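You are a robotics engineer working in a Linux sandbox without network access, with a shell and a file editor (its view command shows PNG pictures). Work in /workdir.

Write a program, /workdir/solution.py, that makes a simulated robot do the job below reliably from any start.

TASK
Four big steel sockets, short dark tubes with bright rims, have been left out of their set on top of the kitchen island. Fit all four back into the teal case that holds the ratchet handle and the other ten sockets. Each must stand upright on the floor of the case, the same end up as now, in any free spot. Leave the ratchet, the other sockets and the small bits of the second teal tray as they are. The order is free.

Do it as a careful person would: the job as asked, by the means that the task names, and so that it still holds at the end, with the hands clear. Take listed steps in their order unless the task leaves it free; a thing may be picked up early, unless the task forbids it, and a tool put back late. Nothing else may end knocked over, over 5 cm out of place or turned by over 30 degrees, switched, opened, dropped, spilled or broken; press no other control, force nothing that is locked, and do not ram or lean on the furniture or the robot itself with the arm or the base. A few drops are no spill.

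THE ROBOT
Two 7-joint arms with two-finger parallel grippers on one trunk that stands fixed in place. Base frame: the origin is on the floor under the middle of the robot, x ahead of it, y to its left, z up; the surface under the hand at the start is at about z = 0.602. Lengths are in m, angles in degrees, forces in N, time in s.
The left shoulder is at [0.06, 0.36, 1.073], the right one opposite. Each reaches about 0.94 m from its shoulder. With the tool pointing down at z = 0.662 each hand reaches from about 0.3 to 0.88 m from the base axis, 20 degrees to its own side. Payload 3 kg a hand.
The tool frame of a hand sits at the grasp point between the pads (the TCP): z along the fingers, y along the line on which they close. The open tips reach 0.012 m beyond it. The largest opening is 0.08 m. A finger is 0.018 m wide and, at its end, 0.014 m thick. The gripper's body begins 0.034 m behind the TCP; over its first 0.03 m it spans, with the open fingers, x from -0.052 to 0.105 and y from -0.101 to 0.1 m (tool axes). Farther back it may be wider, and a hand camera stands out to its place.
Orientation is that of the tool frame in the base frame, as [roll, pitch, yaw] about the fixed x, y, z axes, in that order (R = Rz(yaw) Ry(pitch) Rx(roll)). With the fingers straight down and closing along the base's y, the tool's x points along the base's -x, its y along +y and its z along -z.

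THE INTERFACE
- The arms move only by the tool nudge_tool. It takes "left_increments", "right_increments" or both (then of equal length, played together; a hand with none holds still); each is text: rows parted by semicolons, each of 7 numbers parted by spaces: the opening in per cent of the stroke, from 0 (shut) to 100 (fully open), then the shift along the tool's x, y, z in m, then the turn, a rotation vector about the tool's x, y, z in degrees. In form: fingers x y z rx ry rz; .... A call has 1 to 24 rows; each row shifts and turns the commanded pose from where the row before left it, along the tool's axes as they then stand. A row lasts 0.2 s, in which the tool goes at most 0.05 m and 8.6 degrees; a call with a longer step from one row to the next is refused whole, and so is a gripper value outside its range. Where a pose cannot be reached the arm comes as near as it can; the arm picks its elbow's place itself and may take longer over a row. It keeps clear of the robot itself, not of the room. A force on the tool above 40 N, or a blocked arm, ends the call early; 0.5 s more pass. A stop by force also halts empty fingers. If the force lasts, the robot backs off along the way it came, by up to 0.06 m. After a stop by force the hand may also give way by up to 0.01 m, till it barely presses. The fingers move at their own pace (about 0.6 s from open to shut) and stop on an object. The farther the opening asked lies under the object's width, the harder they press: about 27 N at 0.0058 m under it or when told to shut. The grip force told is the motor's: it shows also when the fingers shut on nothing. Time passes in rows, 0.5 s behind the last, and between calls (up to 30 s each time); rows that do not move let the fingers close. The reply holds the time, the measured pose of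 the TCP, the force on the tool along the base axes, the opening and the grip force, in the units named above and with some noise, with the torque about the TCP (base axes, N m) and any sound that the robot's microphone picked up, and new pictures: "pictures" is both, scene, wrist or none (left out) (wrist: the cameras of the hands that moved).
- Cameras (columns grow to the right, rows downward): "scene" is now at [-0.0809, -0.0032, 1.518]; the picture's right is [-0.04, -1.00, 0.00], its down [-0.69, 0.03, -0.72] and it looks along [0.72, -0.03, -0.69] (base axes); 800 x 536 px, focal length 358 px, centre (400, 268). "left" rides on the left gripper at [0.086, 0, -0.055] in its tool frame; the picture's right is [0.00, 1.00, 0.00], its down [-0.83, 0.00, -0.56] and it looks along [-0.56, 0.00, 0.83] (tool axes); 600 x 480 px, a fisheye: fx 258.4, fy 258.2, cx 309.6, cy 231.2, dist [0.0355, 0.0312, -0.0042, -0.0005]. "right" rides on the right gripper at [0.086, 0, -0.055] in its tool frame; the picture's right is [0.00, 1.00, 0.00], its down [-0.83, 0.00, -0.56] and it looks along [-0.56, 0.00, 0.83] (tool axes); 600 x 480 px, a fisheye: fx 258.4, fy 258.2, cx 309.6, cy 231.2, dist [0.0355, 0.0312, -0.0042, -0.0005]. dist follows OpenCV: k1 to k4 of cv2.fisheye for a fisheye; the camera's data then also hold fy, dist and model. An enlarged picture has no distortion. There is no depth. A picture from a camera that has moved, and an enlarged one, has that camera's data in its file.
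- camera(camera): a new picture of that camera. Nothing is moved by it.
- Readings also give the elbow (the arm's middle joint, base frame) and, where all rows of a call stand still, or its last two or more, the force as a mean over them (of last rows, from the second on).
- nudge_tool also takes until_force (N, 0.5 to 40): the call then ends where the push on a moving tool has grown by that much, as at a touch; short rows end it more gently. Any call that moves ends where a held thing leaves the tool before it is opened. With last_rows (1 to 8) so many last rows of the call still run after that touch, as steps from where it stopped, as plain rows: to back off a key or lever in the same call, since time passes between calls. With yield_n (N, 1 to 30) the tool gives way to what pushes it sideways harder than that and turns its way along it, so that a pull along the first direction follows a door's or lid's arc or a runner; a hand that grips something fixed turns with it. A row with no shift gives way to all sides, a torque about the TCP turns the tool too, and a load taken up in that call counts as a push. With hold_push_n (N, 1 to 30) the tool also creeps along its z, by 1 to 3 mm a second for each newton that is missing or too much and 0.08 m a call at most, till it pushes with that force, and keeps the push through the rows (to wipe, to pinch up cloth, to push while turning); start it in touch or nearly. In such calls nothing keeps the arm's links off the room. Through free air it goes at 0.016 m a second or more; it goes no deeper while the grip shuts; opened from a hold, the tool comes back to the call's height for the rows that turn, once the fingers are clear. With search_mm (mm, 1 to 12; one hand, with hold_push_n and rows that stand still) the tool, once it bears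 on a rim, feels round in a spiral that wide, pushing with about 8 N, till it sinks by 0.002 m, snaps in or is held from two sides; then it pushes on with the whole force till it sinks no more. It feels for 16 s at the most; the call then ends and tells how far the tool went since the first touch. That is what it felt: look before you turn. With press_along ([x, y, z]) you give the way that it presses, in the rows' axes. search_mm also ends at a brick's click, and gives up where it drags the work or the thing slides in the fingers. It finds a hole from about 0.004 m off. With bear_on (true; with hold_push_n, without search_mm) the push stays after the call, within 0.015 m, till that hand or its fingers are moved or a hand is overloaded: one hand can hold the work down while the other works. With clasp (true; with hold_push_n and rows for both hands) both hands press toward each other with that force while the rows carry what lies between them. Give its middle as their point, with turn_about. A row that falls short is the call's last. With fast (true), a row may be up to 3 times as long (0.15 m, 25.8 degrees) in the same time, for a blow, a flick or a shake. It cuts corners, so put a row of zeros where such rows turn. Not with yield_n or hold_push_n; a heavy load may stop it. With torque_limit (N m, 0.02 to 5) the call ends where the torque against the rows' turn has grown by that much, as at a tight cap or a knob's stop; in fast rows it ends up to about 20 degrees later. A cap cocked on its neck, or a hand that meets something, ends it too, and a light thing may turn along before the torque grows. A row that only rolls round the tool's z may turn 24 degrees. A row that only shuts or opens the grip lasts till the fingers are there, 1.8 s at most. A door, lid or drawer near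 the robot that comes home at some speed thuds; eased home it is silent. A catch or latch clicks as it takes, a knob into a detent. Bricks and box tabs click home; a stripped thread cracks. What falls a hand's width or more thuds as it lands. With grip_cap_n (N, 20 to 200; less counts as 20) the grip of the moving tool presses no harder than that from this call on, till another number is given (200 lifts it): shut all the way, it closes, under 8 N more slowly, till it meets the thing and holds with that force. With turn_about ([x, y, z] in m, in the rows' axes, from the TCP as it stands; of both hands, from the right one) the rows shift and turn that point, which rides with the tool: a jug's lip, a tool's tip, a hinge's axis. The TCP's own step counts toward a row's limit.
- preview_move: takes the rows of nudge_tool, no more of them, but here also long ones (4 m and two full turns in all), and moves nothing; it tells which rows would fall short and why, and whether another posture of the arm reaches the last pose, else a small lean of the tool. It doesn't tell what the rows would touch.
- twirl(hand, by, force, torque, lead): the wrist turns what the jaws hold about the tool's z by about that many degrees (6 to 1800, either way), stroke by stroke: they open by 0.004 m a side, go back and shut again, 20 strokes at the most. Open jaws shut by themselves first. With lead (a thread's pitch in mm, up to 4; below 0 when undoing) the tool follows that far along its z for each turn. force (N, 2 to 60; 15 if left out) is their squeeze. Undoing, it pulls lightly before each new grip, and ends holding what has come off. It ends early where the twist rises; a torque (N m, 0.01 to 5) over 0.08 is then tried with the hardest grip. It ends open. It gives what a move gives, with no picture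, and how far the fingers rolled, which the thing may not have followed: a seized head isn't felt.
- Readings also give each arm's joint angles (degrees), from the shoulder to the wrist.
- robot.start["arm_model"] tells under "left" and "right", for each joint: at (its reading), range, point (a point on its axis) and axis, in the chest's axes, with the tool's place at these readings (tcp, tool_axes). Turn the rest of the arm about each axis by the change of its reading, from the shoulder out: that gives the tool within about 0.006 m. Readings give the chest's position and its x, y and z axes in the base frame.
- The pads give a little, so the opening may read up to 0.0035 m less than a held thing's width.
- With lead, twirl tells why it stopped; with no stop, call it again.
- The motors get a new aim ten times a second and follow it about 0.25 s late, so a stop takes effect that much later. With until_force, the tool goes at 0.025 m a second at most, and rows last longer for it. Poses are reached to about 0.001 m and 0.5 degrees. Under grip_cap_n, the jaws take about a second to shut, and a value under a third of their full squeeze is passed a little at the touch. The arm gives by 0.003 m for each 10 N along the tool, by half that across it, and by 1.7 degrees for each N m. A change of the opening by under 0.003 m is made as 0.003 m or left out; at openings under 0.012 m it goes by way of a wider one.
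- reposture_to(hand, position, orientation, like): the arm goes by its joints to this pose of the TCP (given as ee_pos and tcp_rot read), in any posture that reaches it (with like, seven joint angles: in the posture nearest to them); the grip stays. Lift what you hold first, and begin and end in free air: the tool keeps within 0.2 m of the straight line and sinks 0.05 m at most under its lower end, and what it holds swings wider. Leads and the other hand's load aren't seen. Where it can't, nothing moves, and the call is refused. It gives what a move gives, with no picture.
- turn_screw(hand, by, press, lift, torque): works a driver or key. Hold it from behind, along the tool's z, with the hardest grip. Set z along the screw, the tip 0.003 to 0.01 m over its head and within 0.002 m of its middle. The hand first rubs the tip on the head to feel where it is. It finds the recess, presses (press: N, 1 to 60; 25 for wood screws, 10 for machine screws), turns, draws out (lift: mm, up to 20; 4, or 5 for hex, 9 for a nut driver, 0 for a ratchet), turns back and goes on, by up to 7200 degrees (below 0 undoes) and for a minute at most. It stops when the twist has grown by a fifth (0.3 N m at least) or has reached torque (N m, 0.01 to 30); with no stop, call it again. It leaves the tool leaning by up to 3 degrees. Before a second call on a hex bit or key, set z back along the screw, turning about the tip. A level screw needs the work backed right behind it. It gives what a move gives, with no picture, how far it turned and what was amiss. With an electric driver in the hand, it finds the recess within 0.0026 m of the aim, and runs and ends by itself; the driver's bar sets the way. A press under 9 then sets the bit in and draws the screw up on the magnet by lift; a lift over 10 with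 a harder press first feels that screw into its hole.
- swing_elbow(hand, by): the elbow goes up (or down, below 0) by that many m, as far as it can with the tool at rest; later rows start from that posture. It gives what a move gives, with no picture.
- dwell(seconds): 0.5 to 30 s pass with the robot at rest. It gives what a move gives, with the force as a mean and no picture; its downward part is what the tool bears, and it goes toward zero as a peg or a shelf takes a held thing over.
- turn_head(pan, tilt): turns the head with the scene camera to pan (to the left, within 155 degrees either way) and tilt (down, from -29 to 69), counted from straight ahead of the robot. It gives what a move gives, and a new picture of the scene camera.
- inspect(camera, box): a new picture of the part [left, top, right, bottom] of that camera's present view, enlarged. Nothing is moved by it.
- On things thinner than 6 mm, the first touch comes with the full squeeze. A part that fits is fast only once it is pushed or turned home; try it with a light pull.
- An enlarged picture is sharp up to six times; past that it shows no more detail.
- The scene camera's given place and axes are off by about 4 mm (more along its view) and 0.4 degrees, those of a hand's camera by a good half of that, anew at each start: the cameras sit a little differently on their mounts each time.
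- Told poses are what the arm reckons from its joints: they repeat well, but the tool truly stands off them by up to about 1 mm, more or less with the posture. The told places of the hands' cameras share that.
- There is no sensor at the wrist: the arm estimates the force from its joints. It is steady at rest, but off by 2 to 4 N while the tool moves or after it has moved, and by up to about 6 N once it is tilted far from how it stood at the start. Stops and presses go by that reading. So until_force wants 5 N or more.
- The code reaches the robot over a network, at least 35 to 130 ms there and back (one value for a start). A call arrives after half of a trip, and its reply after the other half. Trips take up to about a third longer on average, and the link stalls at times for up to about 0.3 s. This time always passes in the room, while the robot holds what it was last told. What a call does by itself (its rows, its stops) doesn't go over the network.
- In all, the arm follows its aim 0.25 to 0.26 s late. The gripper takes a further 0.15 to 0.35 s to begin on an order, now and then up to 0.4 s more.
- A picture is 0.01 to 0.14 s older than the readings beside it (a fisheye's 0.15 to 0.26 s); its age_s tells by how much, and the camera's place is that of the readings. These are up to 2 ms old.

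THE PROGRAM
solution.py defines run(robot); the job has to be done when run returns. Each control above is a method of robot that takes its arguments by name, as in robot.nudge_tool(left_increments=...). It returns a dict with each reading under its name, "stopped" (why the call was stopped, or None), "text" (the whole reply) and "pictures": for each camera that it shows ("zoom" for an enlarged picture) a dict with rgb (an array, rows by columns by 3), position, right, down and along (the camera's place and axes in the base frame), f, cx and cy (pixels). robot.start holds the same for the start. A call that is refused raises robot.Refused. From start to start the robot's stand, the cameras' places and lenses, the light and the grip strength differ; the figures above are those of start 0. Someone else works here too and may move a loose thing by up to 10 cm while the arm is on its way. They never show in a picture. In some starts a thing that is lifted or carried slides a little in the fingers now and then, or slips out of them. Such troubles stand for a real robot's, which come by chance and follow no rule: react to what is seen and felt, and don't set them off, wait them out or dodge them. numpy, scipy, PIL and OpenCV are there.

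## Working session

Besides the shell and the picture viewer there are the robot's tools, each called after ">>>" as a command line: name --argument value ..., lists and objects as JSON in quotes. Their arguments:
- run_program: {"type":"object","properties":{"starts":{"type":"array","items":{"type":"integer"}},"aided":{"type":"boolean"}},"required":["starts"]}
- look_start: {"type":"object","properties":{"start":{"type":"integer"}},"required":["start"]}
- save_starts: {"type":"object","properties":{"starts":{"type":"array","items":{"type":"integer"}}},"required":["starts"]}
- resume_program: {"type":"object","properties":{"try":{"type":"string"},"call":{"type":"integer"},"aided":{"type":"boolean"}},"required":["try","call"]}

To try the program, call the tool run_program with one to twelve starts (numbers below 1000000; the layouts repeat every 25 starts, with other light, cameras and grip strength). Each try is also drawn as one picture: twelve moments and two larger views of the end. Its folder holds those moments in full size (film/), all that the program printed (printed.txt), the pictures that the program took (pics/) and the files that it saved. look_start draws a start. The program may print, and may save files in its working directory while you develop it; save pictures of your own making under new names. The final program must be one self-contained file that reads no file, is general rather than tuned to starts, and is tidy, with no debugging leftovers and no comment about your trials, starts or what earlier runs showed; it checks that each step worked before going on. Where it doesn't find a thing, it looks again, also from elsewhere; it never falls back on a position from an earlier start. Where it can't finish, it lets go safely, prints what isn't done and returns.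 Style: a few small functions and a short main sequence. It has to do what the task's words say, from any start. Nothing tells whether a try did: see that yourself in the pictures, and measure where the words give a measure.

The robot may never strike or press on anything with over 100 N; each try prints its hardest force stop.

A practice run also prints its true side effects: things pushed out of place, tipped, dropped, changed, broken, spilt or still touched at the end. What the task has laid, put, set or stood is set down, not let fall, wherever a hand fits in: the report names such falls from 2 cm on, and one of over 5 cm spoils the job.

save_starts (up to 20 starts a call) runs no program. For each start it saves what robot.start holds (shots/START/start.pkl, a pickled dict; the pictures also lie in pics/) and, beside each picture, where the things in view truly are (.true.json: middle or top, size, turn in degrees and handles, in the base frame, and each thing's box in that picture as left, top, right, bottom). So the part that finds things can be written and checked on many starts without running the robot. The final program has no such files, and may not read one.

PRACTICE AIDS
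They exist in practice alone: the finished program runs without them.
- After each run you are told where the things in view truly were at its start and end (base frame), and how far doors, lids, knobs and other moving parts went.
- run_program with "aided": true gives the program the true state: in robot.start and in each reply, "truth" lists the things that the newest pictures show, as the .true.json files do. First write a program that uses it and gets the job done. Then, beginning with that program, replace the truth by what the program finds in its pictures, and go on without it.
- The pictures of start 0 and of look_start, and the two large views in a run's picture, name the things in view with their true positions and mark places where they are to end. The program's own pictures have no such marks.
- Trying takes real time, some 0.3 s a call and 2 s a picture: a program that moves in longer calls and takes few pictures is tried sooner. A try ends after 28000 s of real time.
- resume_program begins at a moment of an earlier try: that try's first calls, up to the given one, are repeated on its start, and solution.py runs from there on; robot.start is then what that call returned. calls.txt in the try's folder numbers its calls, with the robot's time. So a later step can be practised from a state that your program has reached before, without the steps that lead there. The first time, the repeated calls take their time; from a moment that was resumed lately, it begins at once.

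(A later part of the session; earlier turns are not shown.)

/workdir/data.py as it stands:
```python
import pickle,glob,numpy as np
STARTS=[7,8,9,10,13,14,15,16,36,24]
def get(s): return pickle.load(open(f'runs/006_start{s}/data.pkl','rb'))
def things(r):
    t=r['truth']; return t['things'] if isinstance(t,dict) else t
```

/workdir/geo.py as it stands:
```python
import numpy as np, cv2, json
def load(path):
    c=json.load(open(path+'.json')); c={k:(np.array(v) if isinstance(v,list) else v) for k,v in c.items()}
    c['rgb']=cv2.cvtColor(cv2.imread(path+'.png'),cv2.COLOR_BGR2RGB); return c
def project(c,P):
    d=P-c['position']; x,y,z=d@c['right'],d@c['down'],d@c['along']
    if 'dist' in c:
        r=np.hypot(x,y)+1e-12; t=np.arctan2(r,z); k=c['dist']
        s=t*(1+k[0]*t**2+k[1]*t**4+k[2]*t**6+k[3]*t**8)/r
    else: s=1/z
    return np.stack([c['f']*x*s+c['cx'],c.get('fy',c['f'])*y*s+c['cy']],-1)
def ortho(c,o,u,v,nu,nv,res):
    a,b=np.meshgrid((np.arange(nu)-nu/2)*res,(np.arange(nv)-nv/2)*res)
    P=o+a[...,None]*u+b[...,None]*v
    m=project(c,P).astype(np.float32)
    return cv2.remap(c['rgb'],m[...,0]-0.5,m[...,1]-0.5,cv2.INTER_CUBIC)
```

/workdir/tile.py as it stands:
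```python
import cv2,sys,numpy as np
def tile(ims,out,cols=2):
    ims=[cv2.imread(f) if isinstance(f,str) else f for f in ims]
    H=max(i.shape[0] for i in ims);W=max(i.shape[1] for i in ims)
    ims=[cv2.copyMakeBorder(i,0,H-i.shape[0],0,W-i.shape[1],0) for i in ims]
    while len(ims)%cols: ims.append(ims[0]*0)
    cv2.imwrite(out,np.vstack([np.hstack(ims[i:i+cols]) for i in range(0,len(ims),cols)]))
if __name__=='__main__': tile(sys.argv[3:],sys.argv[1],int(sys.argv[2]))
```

View /workdir/b.png

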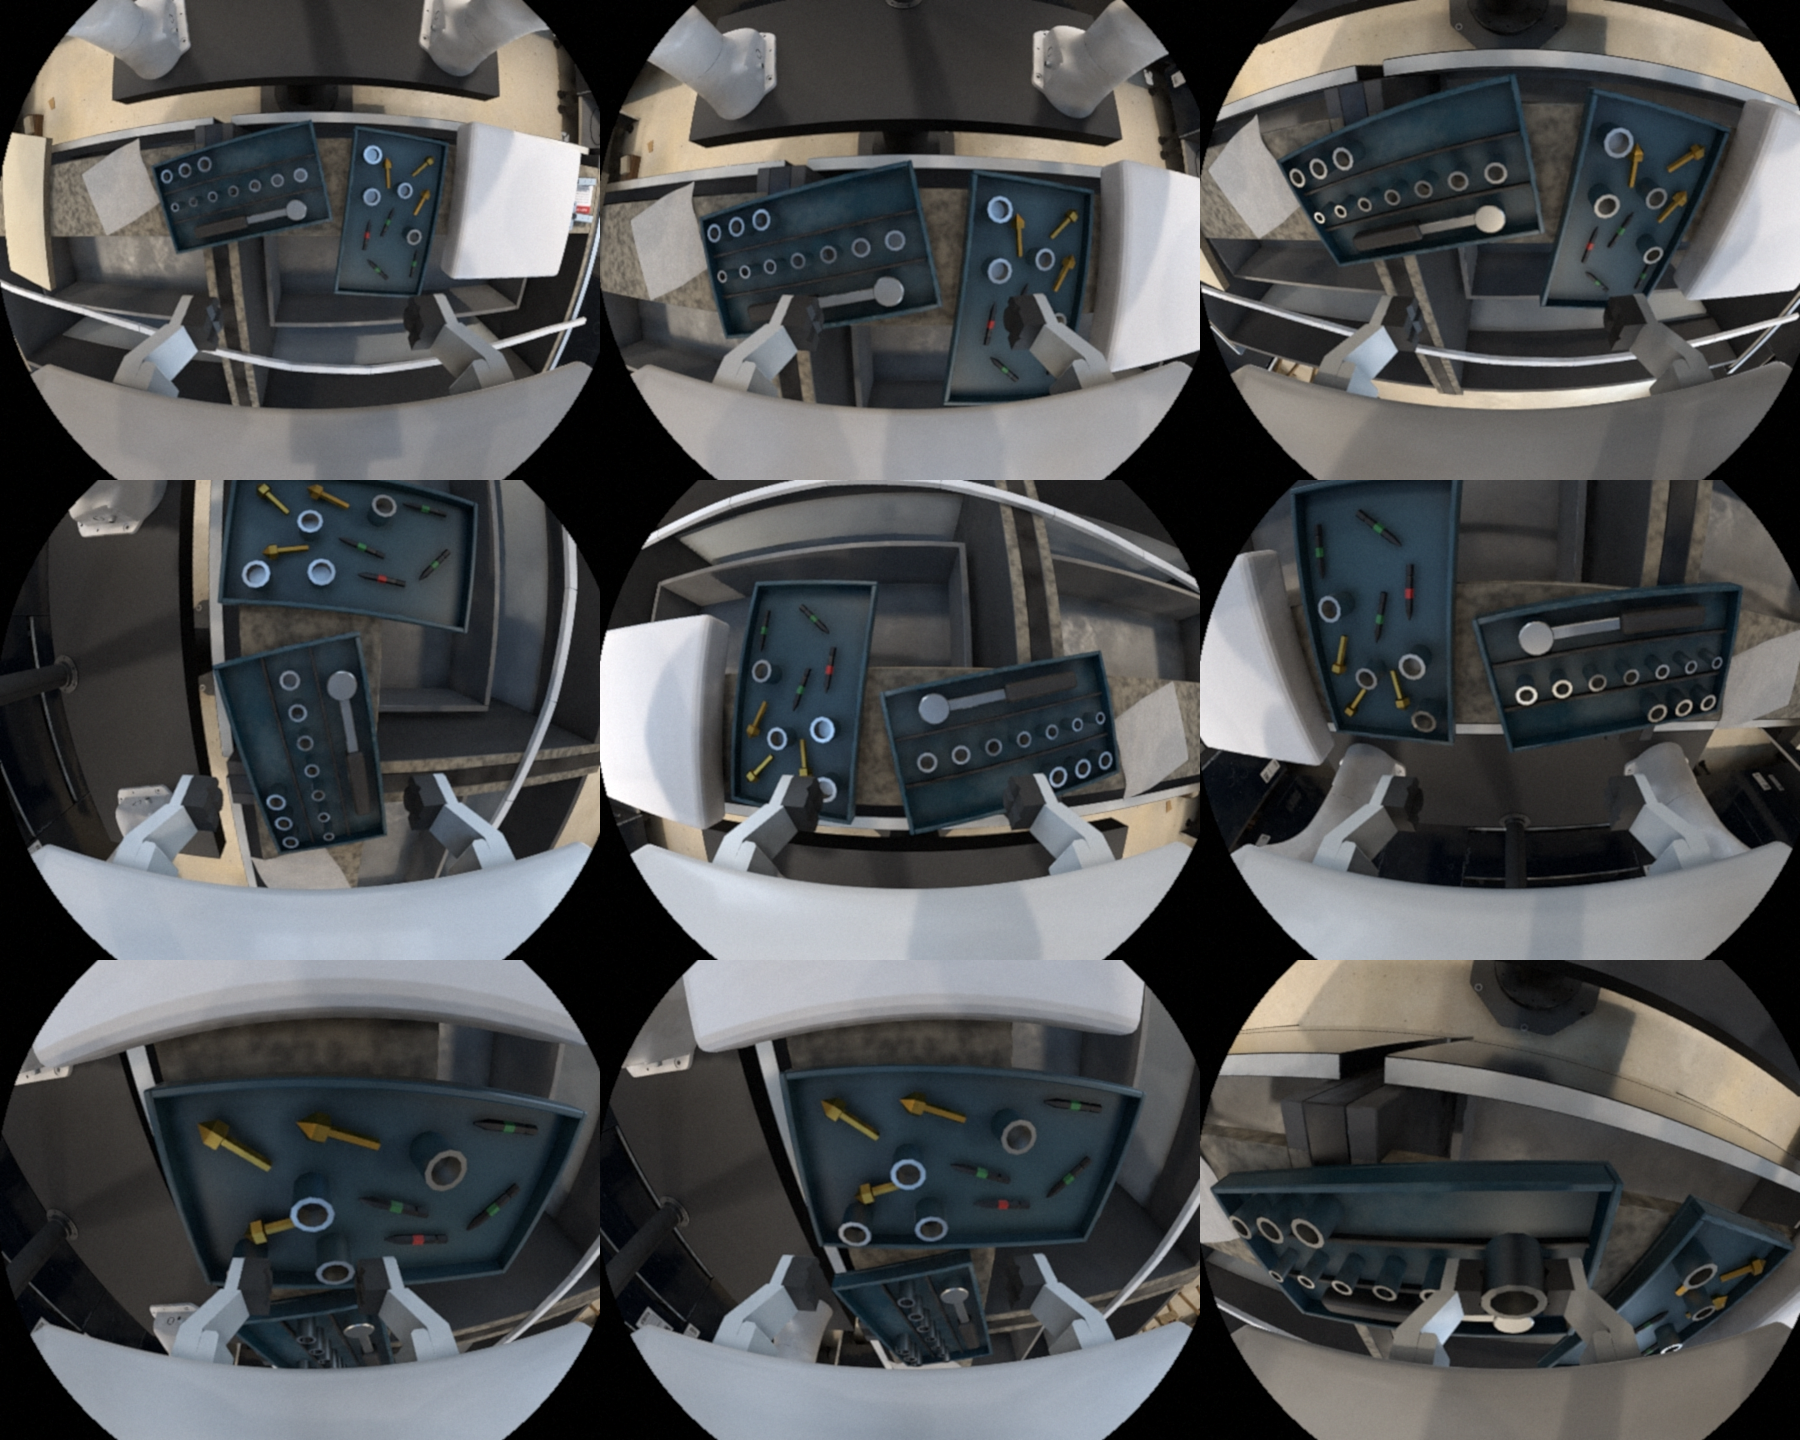

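View /workdir/a.png

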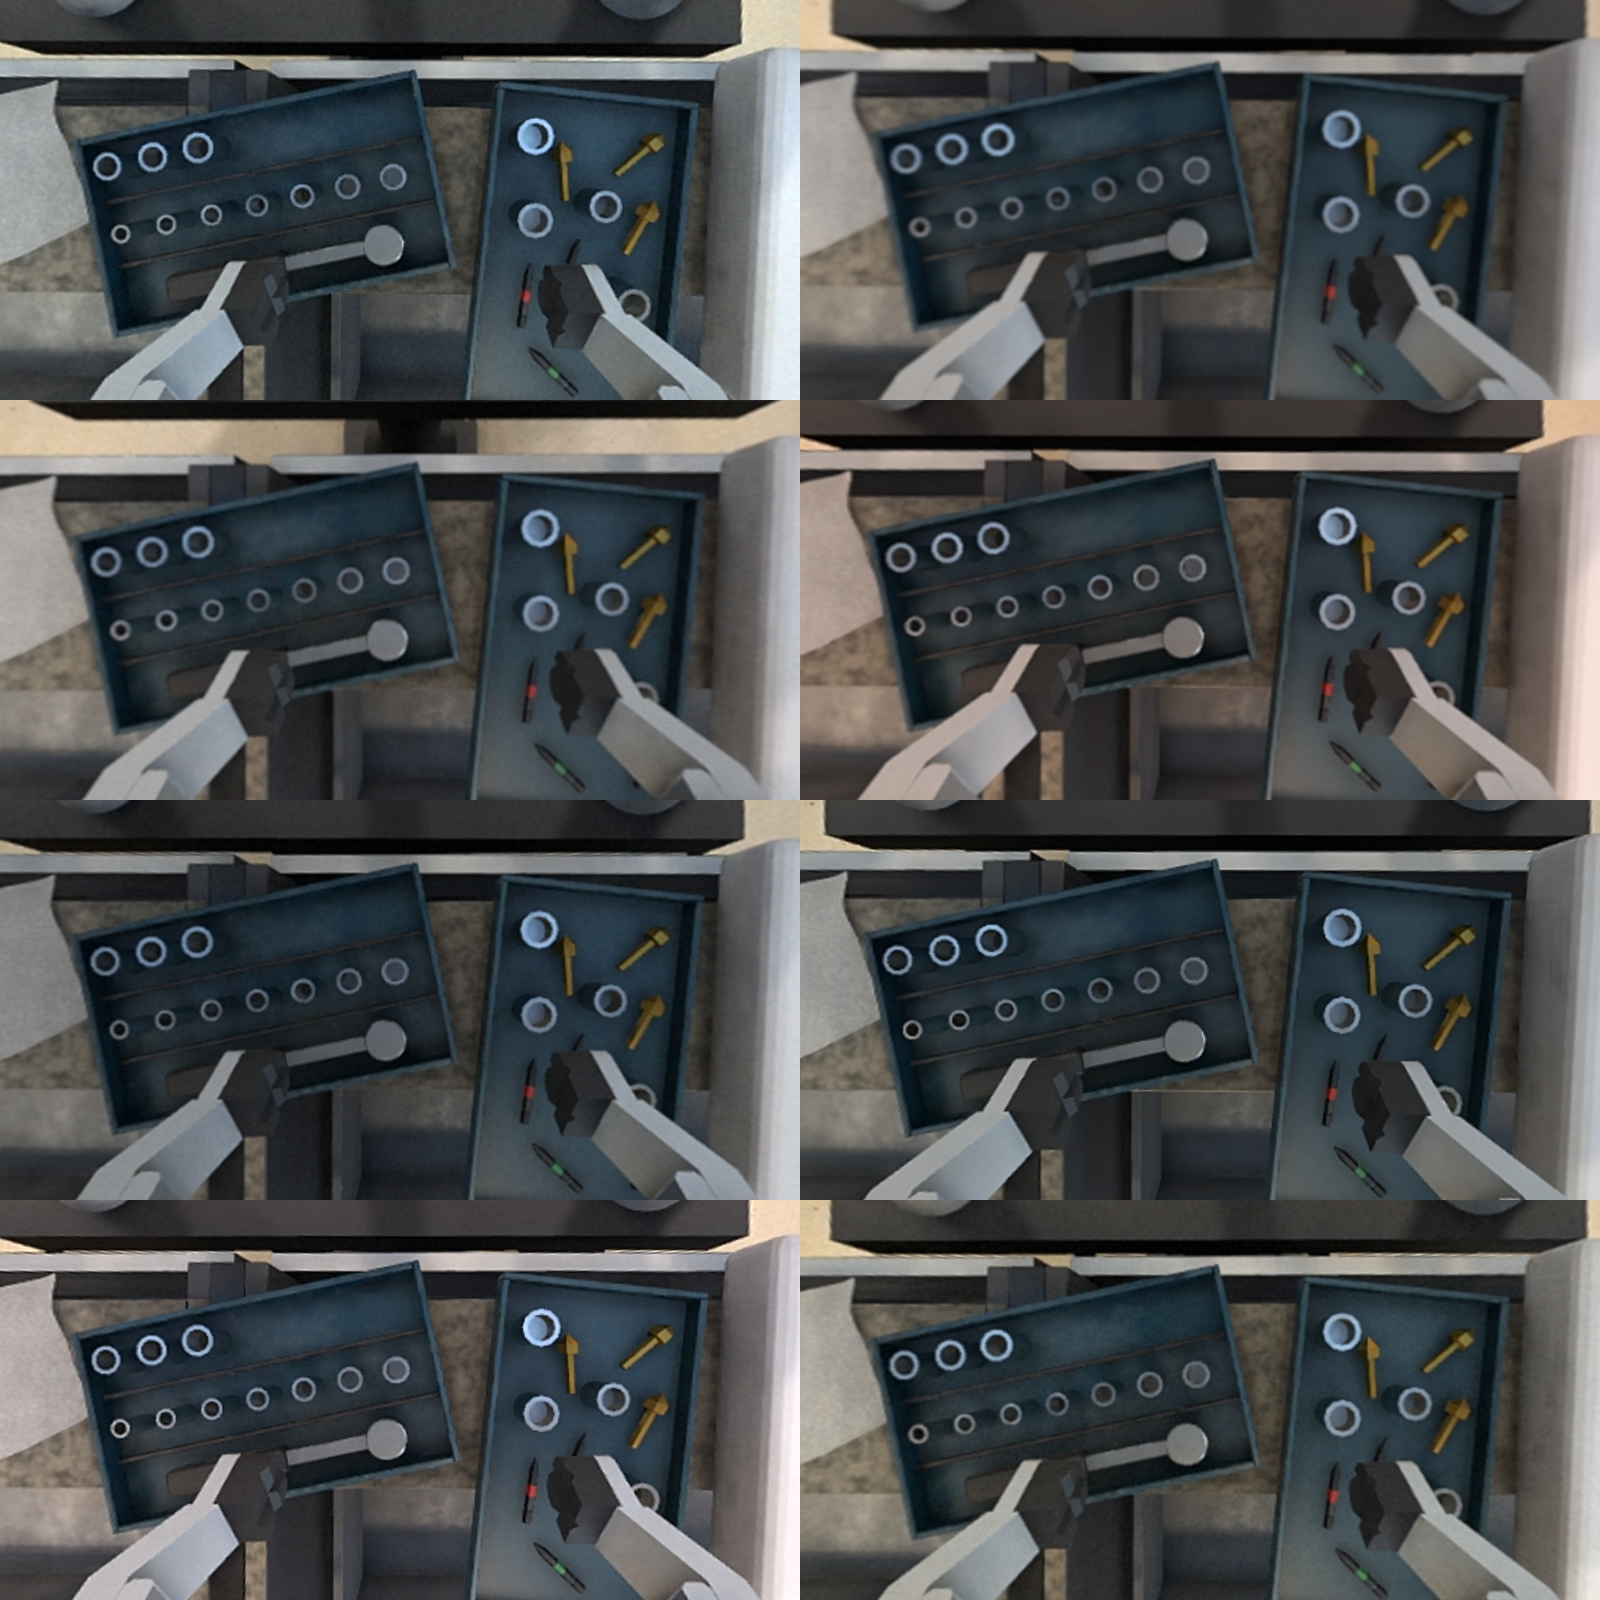

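```bash
cd /workdir; python3 - <<'E'
from data import *
from geo import *
from tile import tile
def teal(im):
    l=np.log(cv2.GaussianBlur(im.astype(np.float32),(0,0),1)+8)
    return (l[...,1]+l[...,2])/2-l[...,0]
ims=[]
for s in [7,8,10,14,36]:
    D=get(s);c=[t for t in things(D['v1']) if t['name'].startswith('inside')][0]['top']
    for k,n in(('scene','scene'),('v0','left'),('v4','left')):
        im=ortho(D[k]['pictures'][n],np.array([c[0]+0.03,c[1]+0.1,0.939]),np.array([0,1,0]),np.array([1,0,0]),600,340,0.001)
        t=teal(im)
        ims.append(cv2.applyColorMap(np.clip((t+0.2)*255/1.0,0,255).astype(np.uint8),cv2.COLORMAP_TURBO))
tile(ims,'a.png',3)
E
```

```text
(no output)
```

View /workdir/a.png

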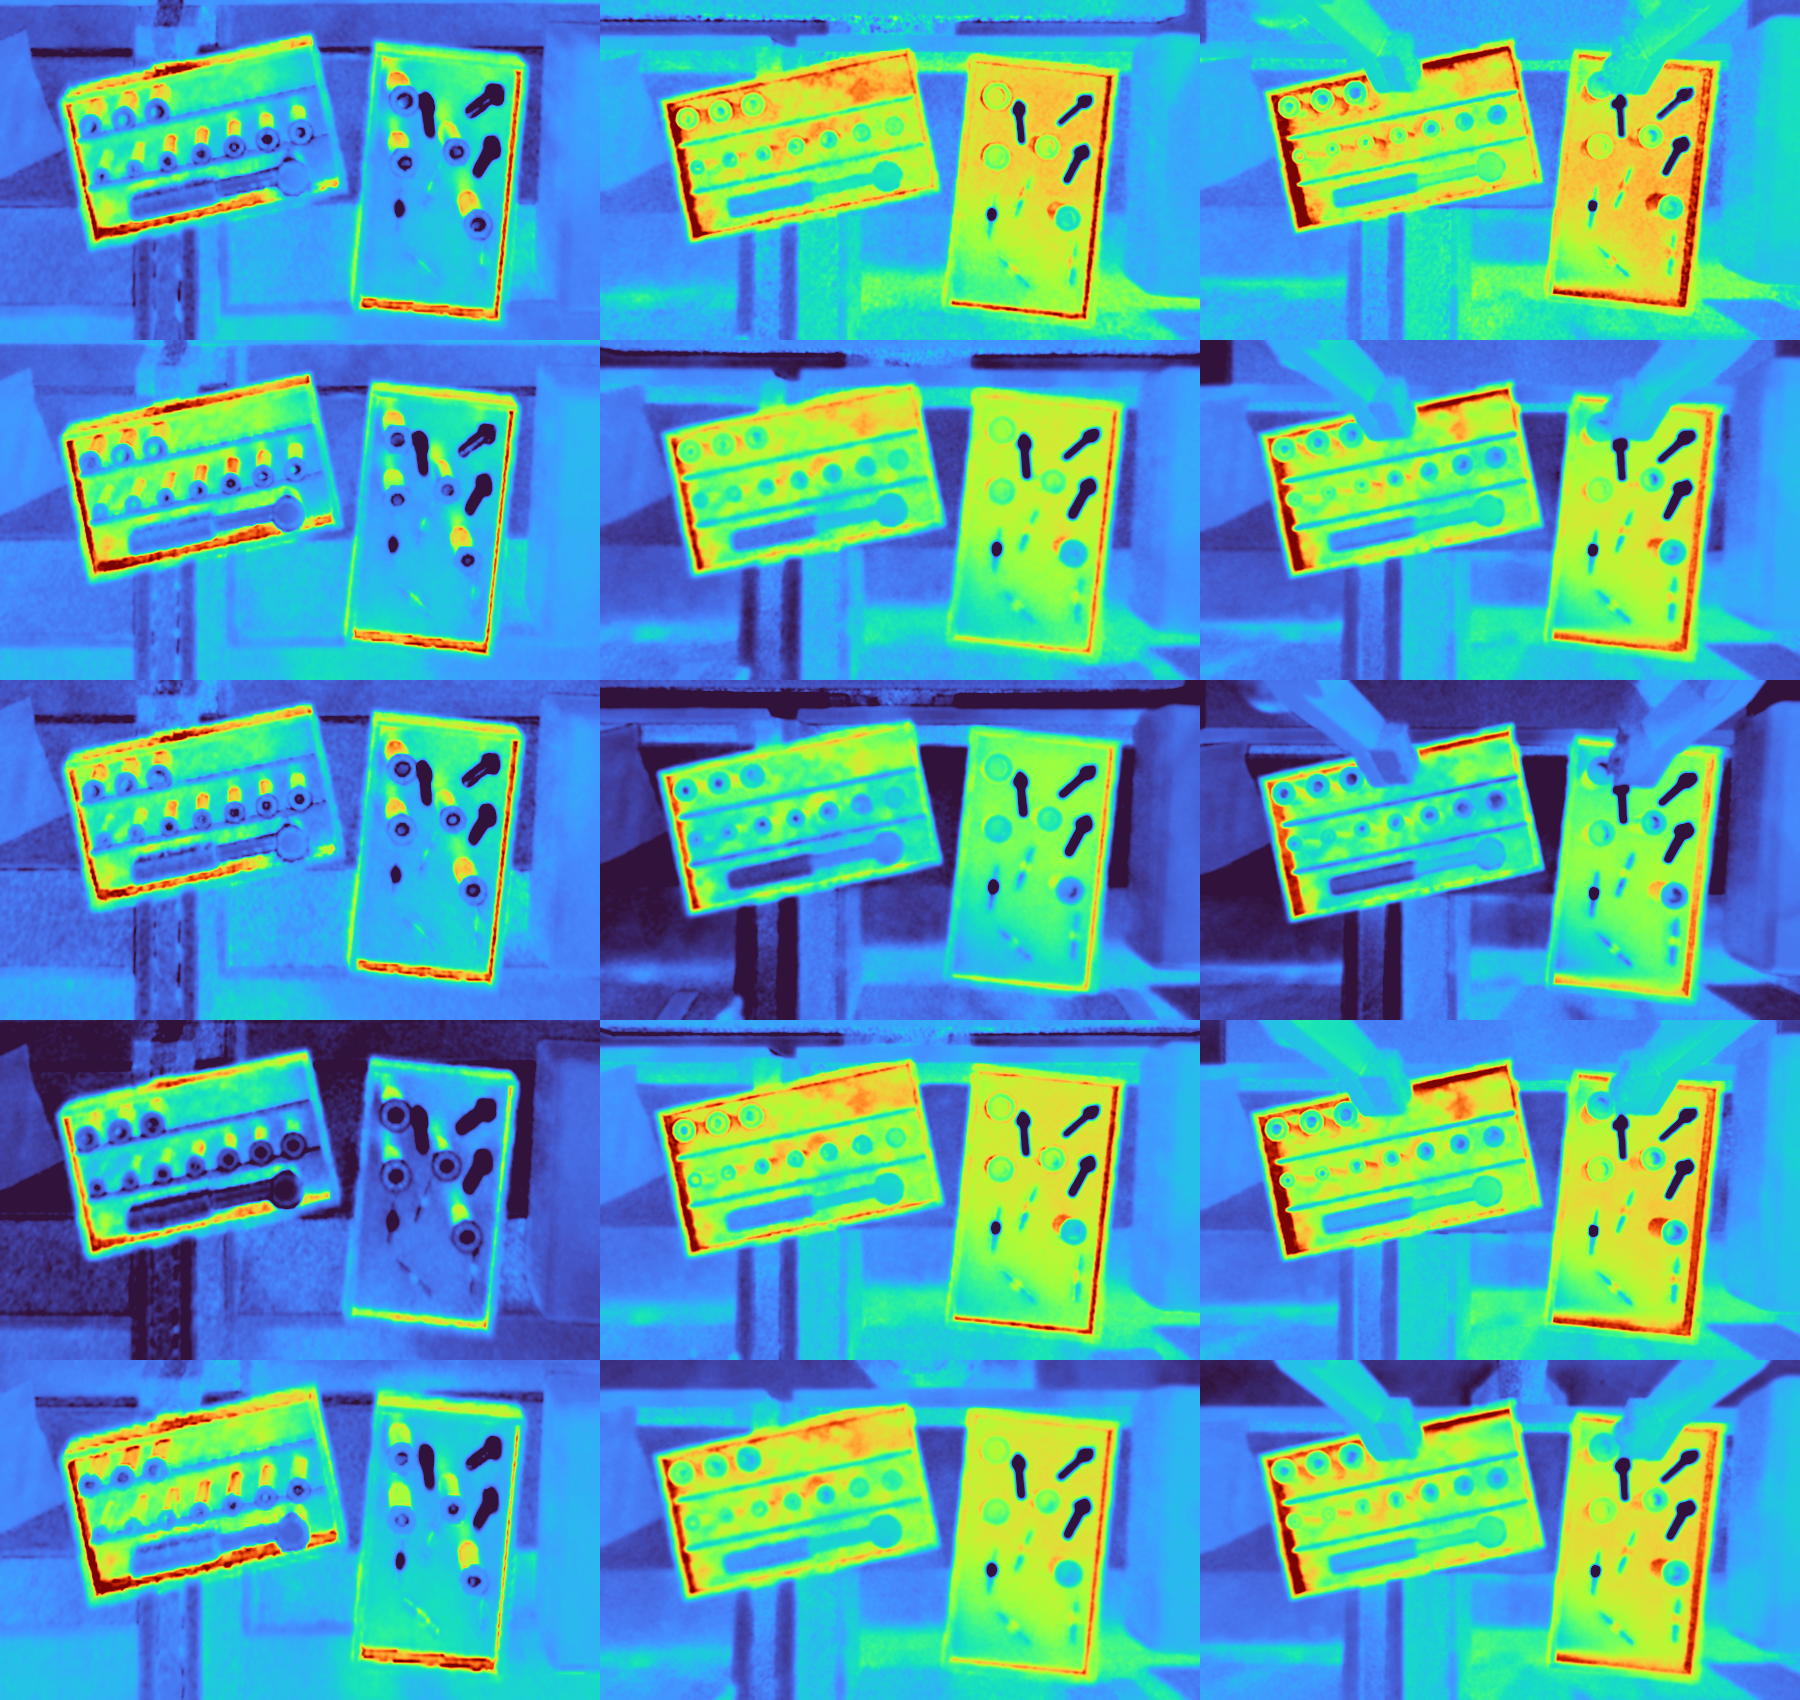

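```bash
cd /workdir; cat > vis.py <<'E'
from collections import namedtuple

import cv2
import numpy as np
from scipy import ndimage, optimize
from scipy.spatial.transform import Rotation

SOCKET_HEIGHT = 0.026
TRAY_HALF = np.array([0.13, 0.075])
WALL_HEIGHT, WALL_THICK = 0.017, 0.005
UP = np.array([0.0, 0.0, 1.0])

Rim = namedtuple("Rim", "at radius")
Tray = namedtuple("Tray", "at turn")


def unit(degrees):
    a = np.radians(degrees)
    return np.stack([np.cos(a), np.sin(a), 0 * a], -1)


def camera_axes(picture):
    return np.array([picture["right"], picture["down"], picture["along"]])


def colours(picture, points):
    x, y, z = np.moveaxis((points - picture["position"]) @ camera_axes(picture).T, -1, 0)
    scale, seen = 1 / np.maximum(z, 1e-3), z > 0
    if "dist" in picture:
        off_axis = np.hypot(x, y) + 1e-9
        angle = np.arctan2(off_axis, z)
        scale = angle * np.polyval([*picture["dist"][::-1], 1], angle ** 2) / off_axis
        seen = (angle < 1.08) & (y < 0.23 * z)
    column = picture["f"] * x * scale + picture["cx"] - 0.5
    row = picture.get("fy", picture["f"]) * y * scale + picture["cy"] - 0.5
    rgb = cv2.remap(picture["rgb"].astype(np.float32), column.astype(np.float32), row.astype(np.float32),
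                    cv2.INTER_LINEAR, borderValue=(np.nan,) * 3)
    rgb[~seen] = np.nan
    return rgb


def grid(middle, half, step):
    x, y = np.meshgrid(*(np.arange(-h, h, step) for h in half), indexing="ij")
    return middle + np.dstack([x, y, 0 * x])


def tealness(rgb):
    return np.log(rgb + 8) @ np.float32([-1, 0.5, 0.5])


def inflow(image, faint):
    slopes = np.nan_to_num(np.gradient(cv2.GaussianBlur(image, (0, 0), 1)))
    slopes /= np.sqrt((slopes ** 2).sum(0) + faint ** 2)
    return -np.gradient(slopes[0], axis=0) - np.gradient(slopes[1], axis=1)


def peaks(score, least, apart):
    found = np.argwhere((score == ndimage.maximum_filter(score, apart)) & (score > least))
    return sorted(map(tuple, found), key=lambda cell: -score[cell])


def fit_rim(picture, at, radius):
    spokes, offsets = unit(np.arange(0, 360, 7.5)), np.linspace(-0.002, 0.002, 21)
    for _ in range(3):
        red = colours(picture, at + (radius + offsets)[:, None, None] * spokes)[..., 0]
        fall = np.nan_to_num(-ndimage.gaussian_filter1d(red, 2, axis=0, order=1, mode="nearest")).clip(0)
        weight = fall ** 4 + 1e-9
        edge = offsets @ weight / weight.sum(0)
        model = np.c_[spokes[:, :2], np.ones(len(spokes))]
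        trust = (fall.max(0) > 0.15 * np.median(fall.max(0))) + 1e-6
        fit = optimize.least_squares(lambda p: trust * (model @ p - edge) * 1e3, np.zeros(3), loss="cauchy", f_scale=0.4).x
        at, radius = at + [*fit[:2], 0], radius + fit[2]
    return Rim(at, radius), np.mean((trust > 0.5) & (abs(model @ fit - edge) < 0.0007))


def rims_in(picture, middle, half, step=0.0007, debug=False):
    points = grid(middle, half, step)
    flow = inflow(np.log(colours(picture, points)[..., 0] + 8), 0.04)
    radii = np.arange(0.0055, 0.0175, 0.0005)
    distance = np.hypot(*np.mgrid[-26:27, -26:27])
    scores = np.array([cv2.filter2D(flow, -1, (r / step + 0.5 - distance).clip(0, 1)) * step / (2 * np.pi * r) for r in radii])
    rims = []
    for cell in peaks(scores.max(0), 0.4 if debug else 0.55, 17):
        rim, share = fit_rim(picture, points[cell], radii[scores[:, cell[0], cell[1]].argmax()])
        if debug: rims.append((rim,share,scores.max(0)[cell]))
        elif share > 0.7: rims.append(rim)
    return rims


def outline_trays(pictures, middle, half, step):
    points = grid(middle, half, step)
    flow = np.mean([inflow(tealness(colours(p, points)), 0.03) for p in pictures], 0)
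    around = grid(0, [0.156, 0.156], step) + [step / 2, step / 2, 0]
    turns = np.arange(0, 180, 3)
    scores = np.array([cv2.filter2D(flow, -1, (-outside(Tray(0, t), around) / step + 0.5).clip(0, 1)) for t in turns])
    best = scores.max(0) * step / (4 * TRAY_HALF.sum())
    cells = peaks(best, 0, int(0.2 / step))[:3]
    return [Tray(points[c], turns[scores[:, c[0], c[1]].argmax()]) for c in cells], [best[c] for c in cells]


def local(tray, points):
    return (points - tray.at) @ unit(tray.turn + np.array([0, 90])).T


def outside(tray, points):
    return (abs(local(tray, points)) - TRAY_HALF).max(-1)
E
cat > t1.py <<'E'
from data import *
from vis import *
import time
for s in STARTS:
    D=get(s);t0=time.time();res=[]
    c=[t for t in things(D['v1']) if t['name'].startswith('inside')][0]['top']
    for z in np.arange(0.6,1.11,0.02):
        tr,sc=outline_trays([D['scene']['pictures']['scene']],np.array([0.55,0,z]),[0.45,0.7],0.006)
        res.append((sum(sc[:2]),z,np.round(sc,2),[(t.at.round(3)[:2].tolist(),int(t.turn)) for t in tr[:2]]))
    res.sort(key=lambda r:-r[0])
    far=[r for r in res if abs(r[1]-0.92)>0.07][0]
    print(s,c,round(res[0][1],2),res[0][2:],'| far',round(far[1],2),far[2],round(time.time()-t0,1))
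E
python3 t1.py
cat > t2.py <<'E'
from data import *
from vis import *
import time
U=unit(102);V=unit(192)
def socks(c):
    off=np.array(c)-[0.4,-0.097,0.922]
    P=[(np.array([0.4,-0.097,0.948])+off+U*0.033*(k-3),0.0065+0.0005*k) for k in range(7)]
    P+=[(np.array([0.4,-0.097,0.948])+off+U*0.033*(k-3)+V*0.0495,0.010+0.0005*k) for k in range(3)]
    P+=[(np.array([x,y,0.948])+off,r) for x,y,r in[(0.4,0.15,0.0115),(0.47,0.17,0.012),(0.41,0.1,0.0125),(0.35,0.1,0.013)]]
    return P
if __name__=='__main__':
  good=[];bad=[]
  for s in STARTS:
    D=get(s);c=[t for t in things(D['v1']) if t['name'].startswith('inside')][0]['top'];P=socks(c);line=[];t0=time.time()
    for k in range(6):
        n=0
        for rim,share,sc in rims_in(D[f'v{k}']['pictures']['left'],np.array(c)+[0.03,0.1,0.026],[0.2,0.3],debug=True):
            d=[np.linalg.norm(rim.at-p) for p,r in P];i=np.argmin(d)
            if d[i]<0.009 and abs(rim.radius-P[i][1])<0.002: good.append((sc,share,rim.radius-P[i][1]));n+=1
            else: bad.append((sc,share,rim.radius,d[i],k))
        line.append(n)
    print(s,line,round(time.time()-t0,1))
  good=np.array(good);bad=np.array(bad)
  print('good',len(good),np.percentile(good,[1,5,25,50,95],axis=0).round(4).T)
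  print('bad',len(bad));b=bad[(bad[:,0]>0.5)&(bad[:,1]>0.6)];print(len(b),'ratchet',(b[:,2]>0.0141).sum());print(b[b[:,2]<=0.0141].round(4)[:30])
E
python3 t2.py
```

```text
7 [0.35, -0.047, 0.922] 0.98 (array([0.79, 0.79, 0.78]), [([0.1, 0.092], 90), ([0.106, 0.092], 90)]) | far 1.08 [0.78 0.78 0.43] 3.9
8 [0.35, -0.097, 0.922] 0.98 (array([0.83, 0.83, 0.74]), [([0.1, 0.056], 90), ([0.106, 0.056], 90)]) | far 1.08 [0.8  0.74 0.34] 4.8
9 [0.4, -0.097, 0.922] 0.96 (array([0.8 , 0.69, 0.6 ]), [([0.37, -0.094], 102), ([0.412, 0.128], 174)]) | far 0.6 [0.71 0.69 0.58] 4.3
10 [0.35, -0.047, 0.922] 0.96 (array([0.82, 0.81, 0.81]), [([0.364, 0.182], 174), ([0.1, 0.086], 90)]) | far 1.06 [0.77 0.72 0.42] 4.6
13 [0.35, -0.047, 0.922] 0.96 (array([0.82, 0.79, 0.79]), [([0.364, 0.182], 174), ([0.1, 0.086], 90)]) | far 1.08 [0.74 0.72 0.38] 4.5
14 [0.35, -0.097, 0.922] 0.98 (array([0.79, 0.79, 0.76]), [([0.1, 0.05], 90), ([0.106, 0.05], 90)]) | far 1.08 [0.82 0.73 0.71] 4.3
15 [0.35, -0.047, 0.922] 0.98 (array([0.81, 0.81, 0.76]), [([0.1, 0.086], 90), ([0.106, 0.086], 90)]) | far 1.08 [0.81 0.75 0.43] 3.7
16 [0.35, -0.097, 0.922] 0.98 (array([0.83, 0.83, 0.75]), [([0.1, 0.056], 90), ([0.106, 0.056], 90)]) | far 1.08 [0.78 0.69 0.64] 3.5
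36 [0.5, -0.147, 0.922] 0.96 (array([0.8 , 0.78, 0.58]), [([0.514, 0.092], 174), ([0.478, -0.136], 105)]) | far 0.7 [0.81 0.75 0.6 ] 3.5
24 [0.35, -0.097, 0.922] 0.96 (array([0.81, 0.74, 0.7 ]), [([0.328, -0.088], 102), ([0.37, 0.134], 174)]) | far 1.08 [0.78 0.71 0.71] 3.8
7 [15, 14, 14, 7, 11, 14] 27.3
8 [14, 13, 14, 8, 11, 14] 23.8
9 [14, 13, 14, 8, 11, 14] 27.8
10 [14, 13, 14, 8, 11, 14] 26.6
13 [14, 13, 14, 8, 11, 14] 33.0
14 [14, 13, 16, 7, 11, 14] 28.5
15 [14, 13, 14, 8, 11, 14] 32.4
16 [14, 13, 14, 7, 11, 14] 31.0
36 [14, 13, 14, 8, 11, 14] 28.3
24 [14, 13, 14, 8, 11, 14] 26.7
good 741 [[ 4.445e-01  6.556e-01  9.745e-01  9.823e-01  9.896e-01]
 [ 4.375e-01  7.292e-01  1.000e+00  1.000e+00  1.000e+00]
 [-4.000e-04 -2.000e-04 -0.000e+00  1.000e-04  7.000e-04]]
bad 10304
2759 ratchet 100
[[0.9538 1.     0.014  0.053  0.    ]
 [0.901  0.8958 0.0043 0.0518 0.    ]
 [0.8604 0.8542 0.0035 0.0614 0.    ]
 [0.8582 0.8542 0.0047 0.0346 0.    ]
 [0.7535 0.6458 0.0049 0.0272 0.    ]
 [0.6686 0.7292 0.0082 0.1196 0.    ]
 [0.6541 0.6667 0.0062 0.1016 0.    ]
 [0.6323 0.7292 0.0076 0.0539 0.    ]
 [0.6314 0.6042 0.0098 0.1298 0.    ]
 [0.6285 0.6458 0.0054 0.0513 0.    ]
 [0.5969 0.6458 0.0051 0.0257 0.    ]
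 [0.5952 0.7292 0.0084 0.0494 0.    ]
 [0.5888 0.8125 0.0029 0.0334 0.    ]
 [0.5852 0.6042 0.0085 0.1178 0.    ]
 [0.5779 0.7083 0.0078 0.0476 0.    ]
 [0.5736 0.75   0.0048 0.099  0.    ]
 [0.5719 0.625  0.0069 0.0644 0.    ]
 [0.5694 0.6458 0.0032 0.0331 0.    ]
 [0.5678 0.875  0.0053 0.0637 0.    ]
 [0.5666 0.8542 0.0053 0.0648 0.    ]
 [0.5516 0.7708 0.0051 0.0252 0.    ]
 [0.5489 0.6458 0.0051 0.0456 0.    ]
 [0.5467 0.7083 0.006  0.0712 0.    ]
 [0.5461 0.6875 0.0033 0.0152 0.    ]
 [0.5455 0.6042 0.0054 0.07   0.    ]
 [0.5406 0.6458 0.0058 0.0562 0.    ]
 [0.5386 0.6042 0.0052 0.0566 0.    ]
 [0.5313 0.6667 0.0045 0.1341 0.    ]
 [0.5299 0.6875 0.0074 0.0766 0.    ]
 [0.528  0.625  0.0088 0.0347 0.    ]]
```

```bash
cd /workdir; python3 - <<'E'
s=open('vis.py').read()
s=s.replace("inflow(tealness(colours(p, points)), 0.03)","inflow(tealness(colours(p, points)), 0.1)")
s=s.replace("(-outside(Tray(0, t), around) / step + 0.5).clip(0, 1)) for t in turns])","(-outside(Tray(0, t), around) / step + 0.5).clip(0, 1), borderType=cv2.BORDER_CONSTANT) for t in turns])")
s=s.replace("+ 8), 0.04)","+ 8), 0.06)").replace("0.4 if debug else 0.55","0.55 if debug else 0.7")
s=s.replace("    return Rim(at, radius), np.mean(","    red = colours(picture, at + radius * np.array([0.88, 0.6, 0.45])[:, None, None] * spokes)[..., 0]\n    hollow = np.nanpercentile(red[1:], 15) / np.nanmedian(red[0])\n    return Rim(at, radius), hollow, np.mean(")
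s=s.replace("rim, share = fit","rim, hollow, share = fit").replace("scores.max(0)[cell]))","scores.max(0)[cell],hollow))")
open('vis.py','w').write(s)
s=open('t2.py').read()
s=s.replace("rim,share,sc in","rim,share,sc,ho in").replace("rim.radius-P[i][1]));","rim.radius-P[i][1],ho));").replace("d[i],k))","d[i],k,ho))").replace("[1,5,25,50,95]","[1,5,25,50,95,99]")
s=s[:s.index("  print('bad'")]+"  np.set_printoptions(suppress=True,linewidth=150);print(np.percentile(good,[1,5,25,50,95,99],axis=0).round(4).T)\n  b=bad[(bad[:,0]>0.7)&(bad[:,1]>0.7)];r=b[b[:,2]>0.0135];print(len(b),'ratchet',len(r),np.percentile(r,[0,5,50,95,100],axis=0).round(4).T);o=b[(b[:,2]<=0.0135)&(b[:,2]>0.0055)];print(len(o),o.round(4)[:14])\n"
s=s.replace("  print('good'","  #").replace("    print(s,line","    0 and print(s,line")
open('t2.py','w').write(s)
E
python3 t1.py & python3 t2.py > t2.out 2>&1; wait; cat t2.out
```

```text
7 [0.35, -0.047, 0.922] 0.96 (array([0.57, 0.55, 0.24]), [([0.334, -0.04], 102), ([0.376, 0.188], 174)]) | far 0.6 [0.49 0.49 0.45] 3.6
8 [0.35, -0.097, 0.922] 0.96 (array([0.63, 0.48, 0.25]), [([0.334, -0.088], 102), ([0.376, 0.134], 174)]) | far 0.6 [0.54 0.46 0.4 ] 3.4
9 [0.4, -0.097, 0.922] 0.94 (array([0.59, 0.46, 0.17]), [([0.382, -0.094], 102), ([0.424, 0.134], 174)]) | far 0.6 [0.53 0.46 0.35] 3.8
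10 [0.35, -0.047, 0.922] 0.96 (array([0.57, 0.56, 0.24]), [([0.322, -0.04], 102), ([0.364, 0.182], 174)]) | far 0.62 [0.56 0.4  0.39] 3.3
13 [0.35, -0.047, 0.922] 0.96 (array([0.59, 0.55, 0.27]), [([0.322, -0.04], 102), ([0.364, 0.182], 174)]) | far 0.62 [0.57 0.42 0.38] 3.3
14 [0.35, -0.097, 0.922] 0.96 (array([0.6 , 0.44, 0.22]), [([0.328, -0.094], 102), ([0.37, 0.134], 174)]) | far 0.62 [0.52 0.44 0.35] 3.6
15 [0.35, -0.047, 0.922] 0.96 (array([0.57, 0.52, 0.27]), [([0.334, -0.04], 102), ([0.37, 0.188], 174)]) | far 0.62 [0.54 0.41 0.39] 3.4
16 [0.35, -0.097, 0.922] 0.96 (array([0.62, 0.5 , 0.24]), [([0.334, -0.094], 102), ([0.376, 0.134], 174)]) | far 0.62 [0.57 0.44 0.37] 3.6
36 [0.5, -0.147, 0.922] 0.62 (array([0.58, 0.54, 0.33]), [([0.88, -0.28], 102), ([0.748, -0.16], 102)]) | far 0.62 [0.58 0.54 0.33] 3.4
24 [0.35, -0.097, 0.922] 0.96 (array([0.6 , 0.43, 0.22]), [([0.328, -0.088], 102), ([0.37, 0.134], 174)]) | far 0.62 [0.54 0.39 0.33] 3.5
[[ 0.607   0.8912  0.9547  0.9682  0.983   0.9859]
 [ 0.7292  1.      1.      1.      1.      1.    ]
 [-0.0003 -0.0002 -0.      0.0001  0.0007  0.001 ]
 [ 0.115   0.1476  0.2481  0.3214  0.6644  0.808 ]]
253 ratchet 50 [[0.8952 0.899  0.9311 0.9467 0.9481]
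 [0.8333 0.8635 0.9167 1.     1.    ]
 [0.0139 0.014  0.0143 0.0147 0.015 ]
 [0.0429 0.0445 0.05   0.0547 0.0563]
 [0.     0.     3.     5.     5.    ]
 [0.8984 0.9055 0.9649 1.0728 1.0951]]
18 [[0.7198 0.7083 0.0086 0.1303 1.     1.0062]
 [0.7314 0.7917 0.0059 0.1335 1.     1.058 ]
 [0.8437 0.875  0.0062 0.0874 5.     1.1534]
 [0.872  0.75   0.0061 0.0872 5.     1.1698]
 [0.8027 0.75   0.0069 0.1223 1.     1.0962]
 [0.7286 0.8333 0.0071 0.1139 3.     1.1176]
 [0.8581 0.7083 0.0062 0.0863 5.     1.1696]
 [0.7095 0.7708 0.0065 0.0438 5.     1.0152]
 [0.7841 0.7292 0.0086 0.0267 2.     1.0413]
 [0.7093 0.7083 0.0068 0.0439 5.     1.1014]
 [0.708  0.7292 0.0071 0.1277 3.     0.8866]
 [0.7744 0.7083 0.0071 0.124  1.     1.0917]
 [0.7359 0.7917 0.0071 0.1135 3.     1.1063]
 [0.8779 0.75   0.0058 0.0875 5.     1.1287]]
```

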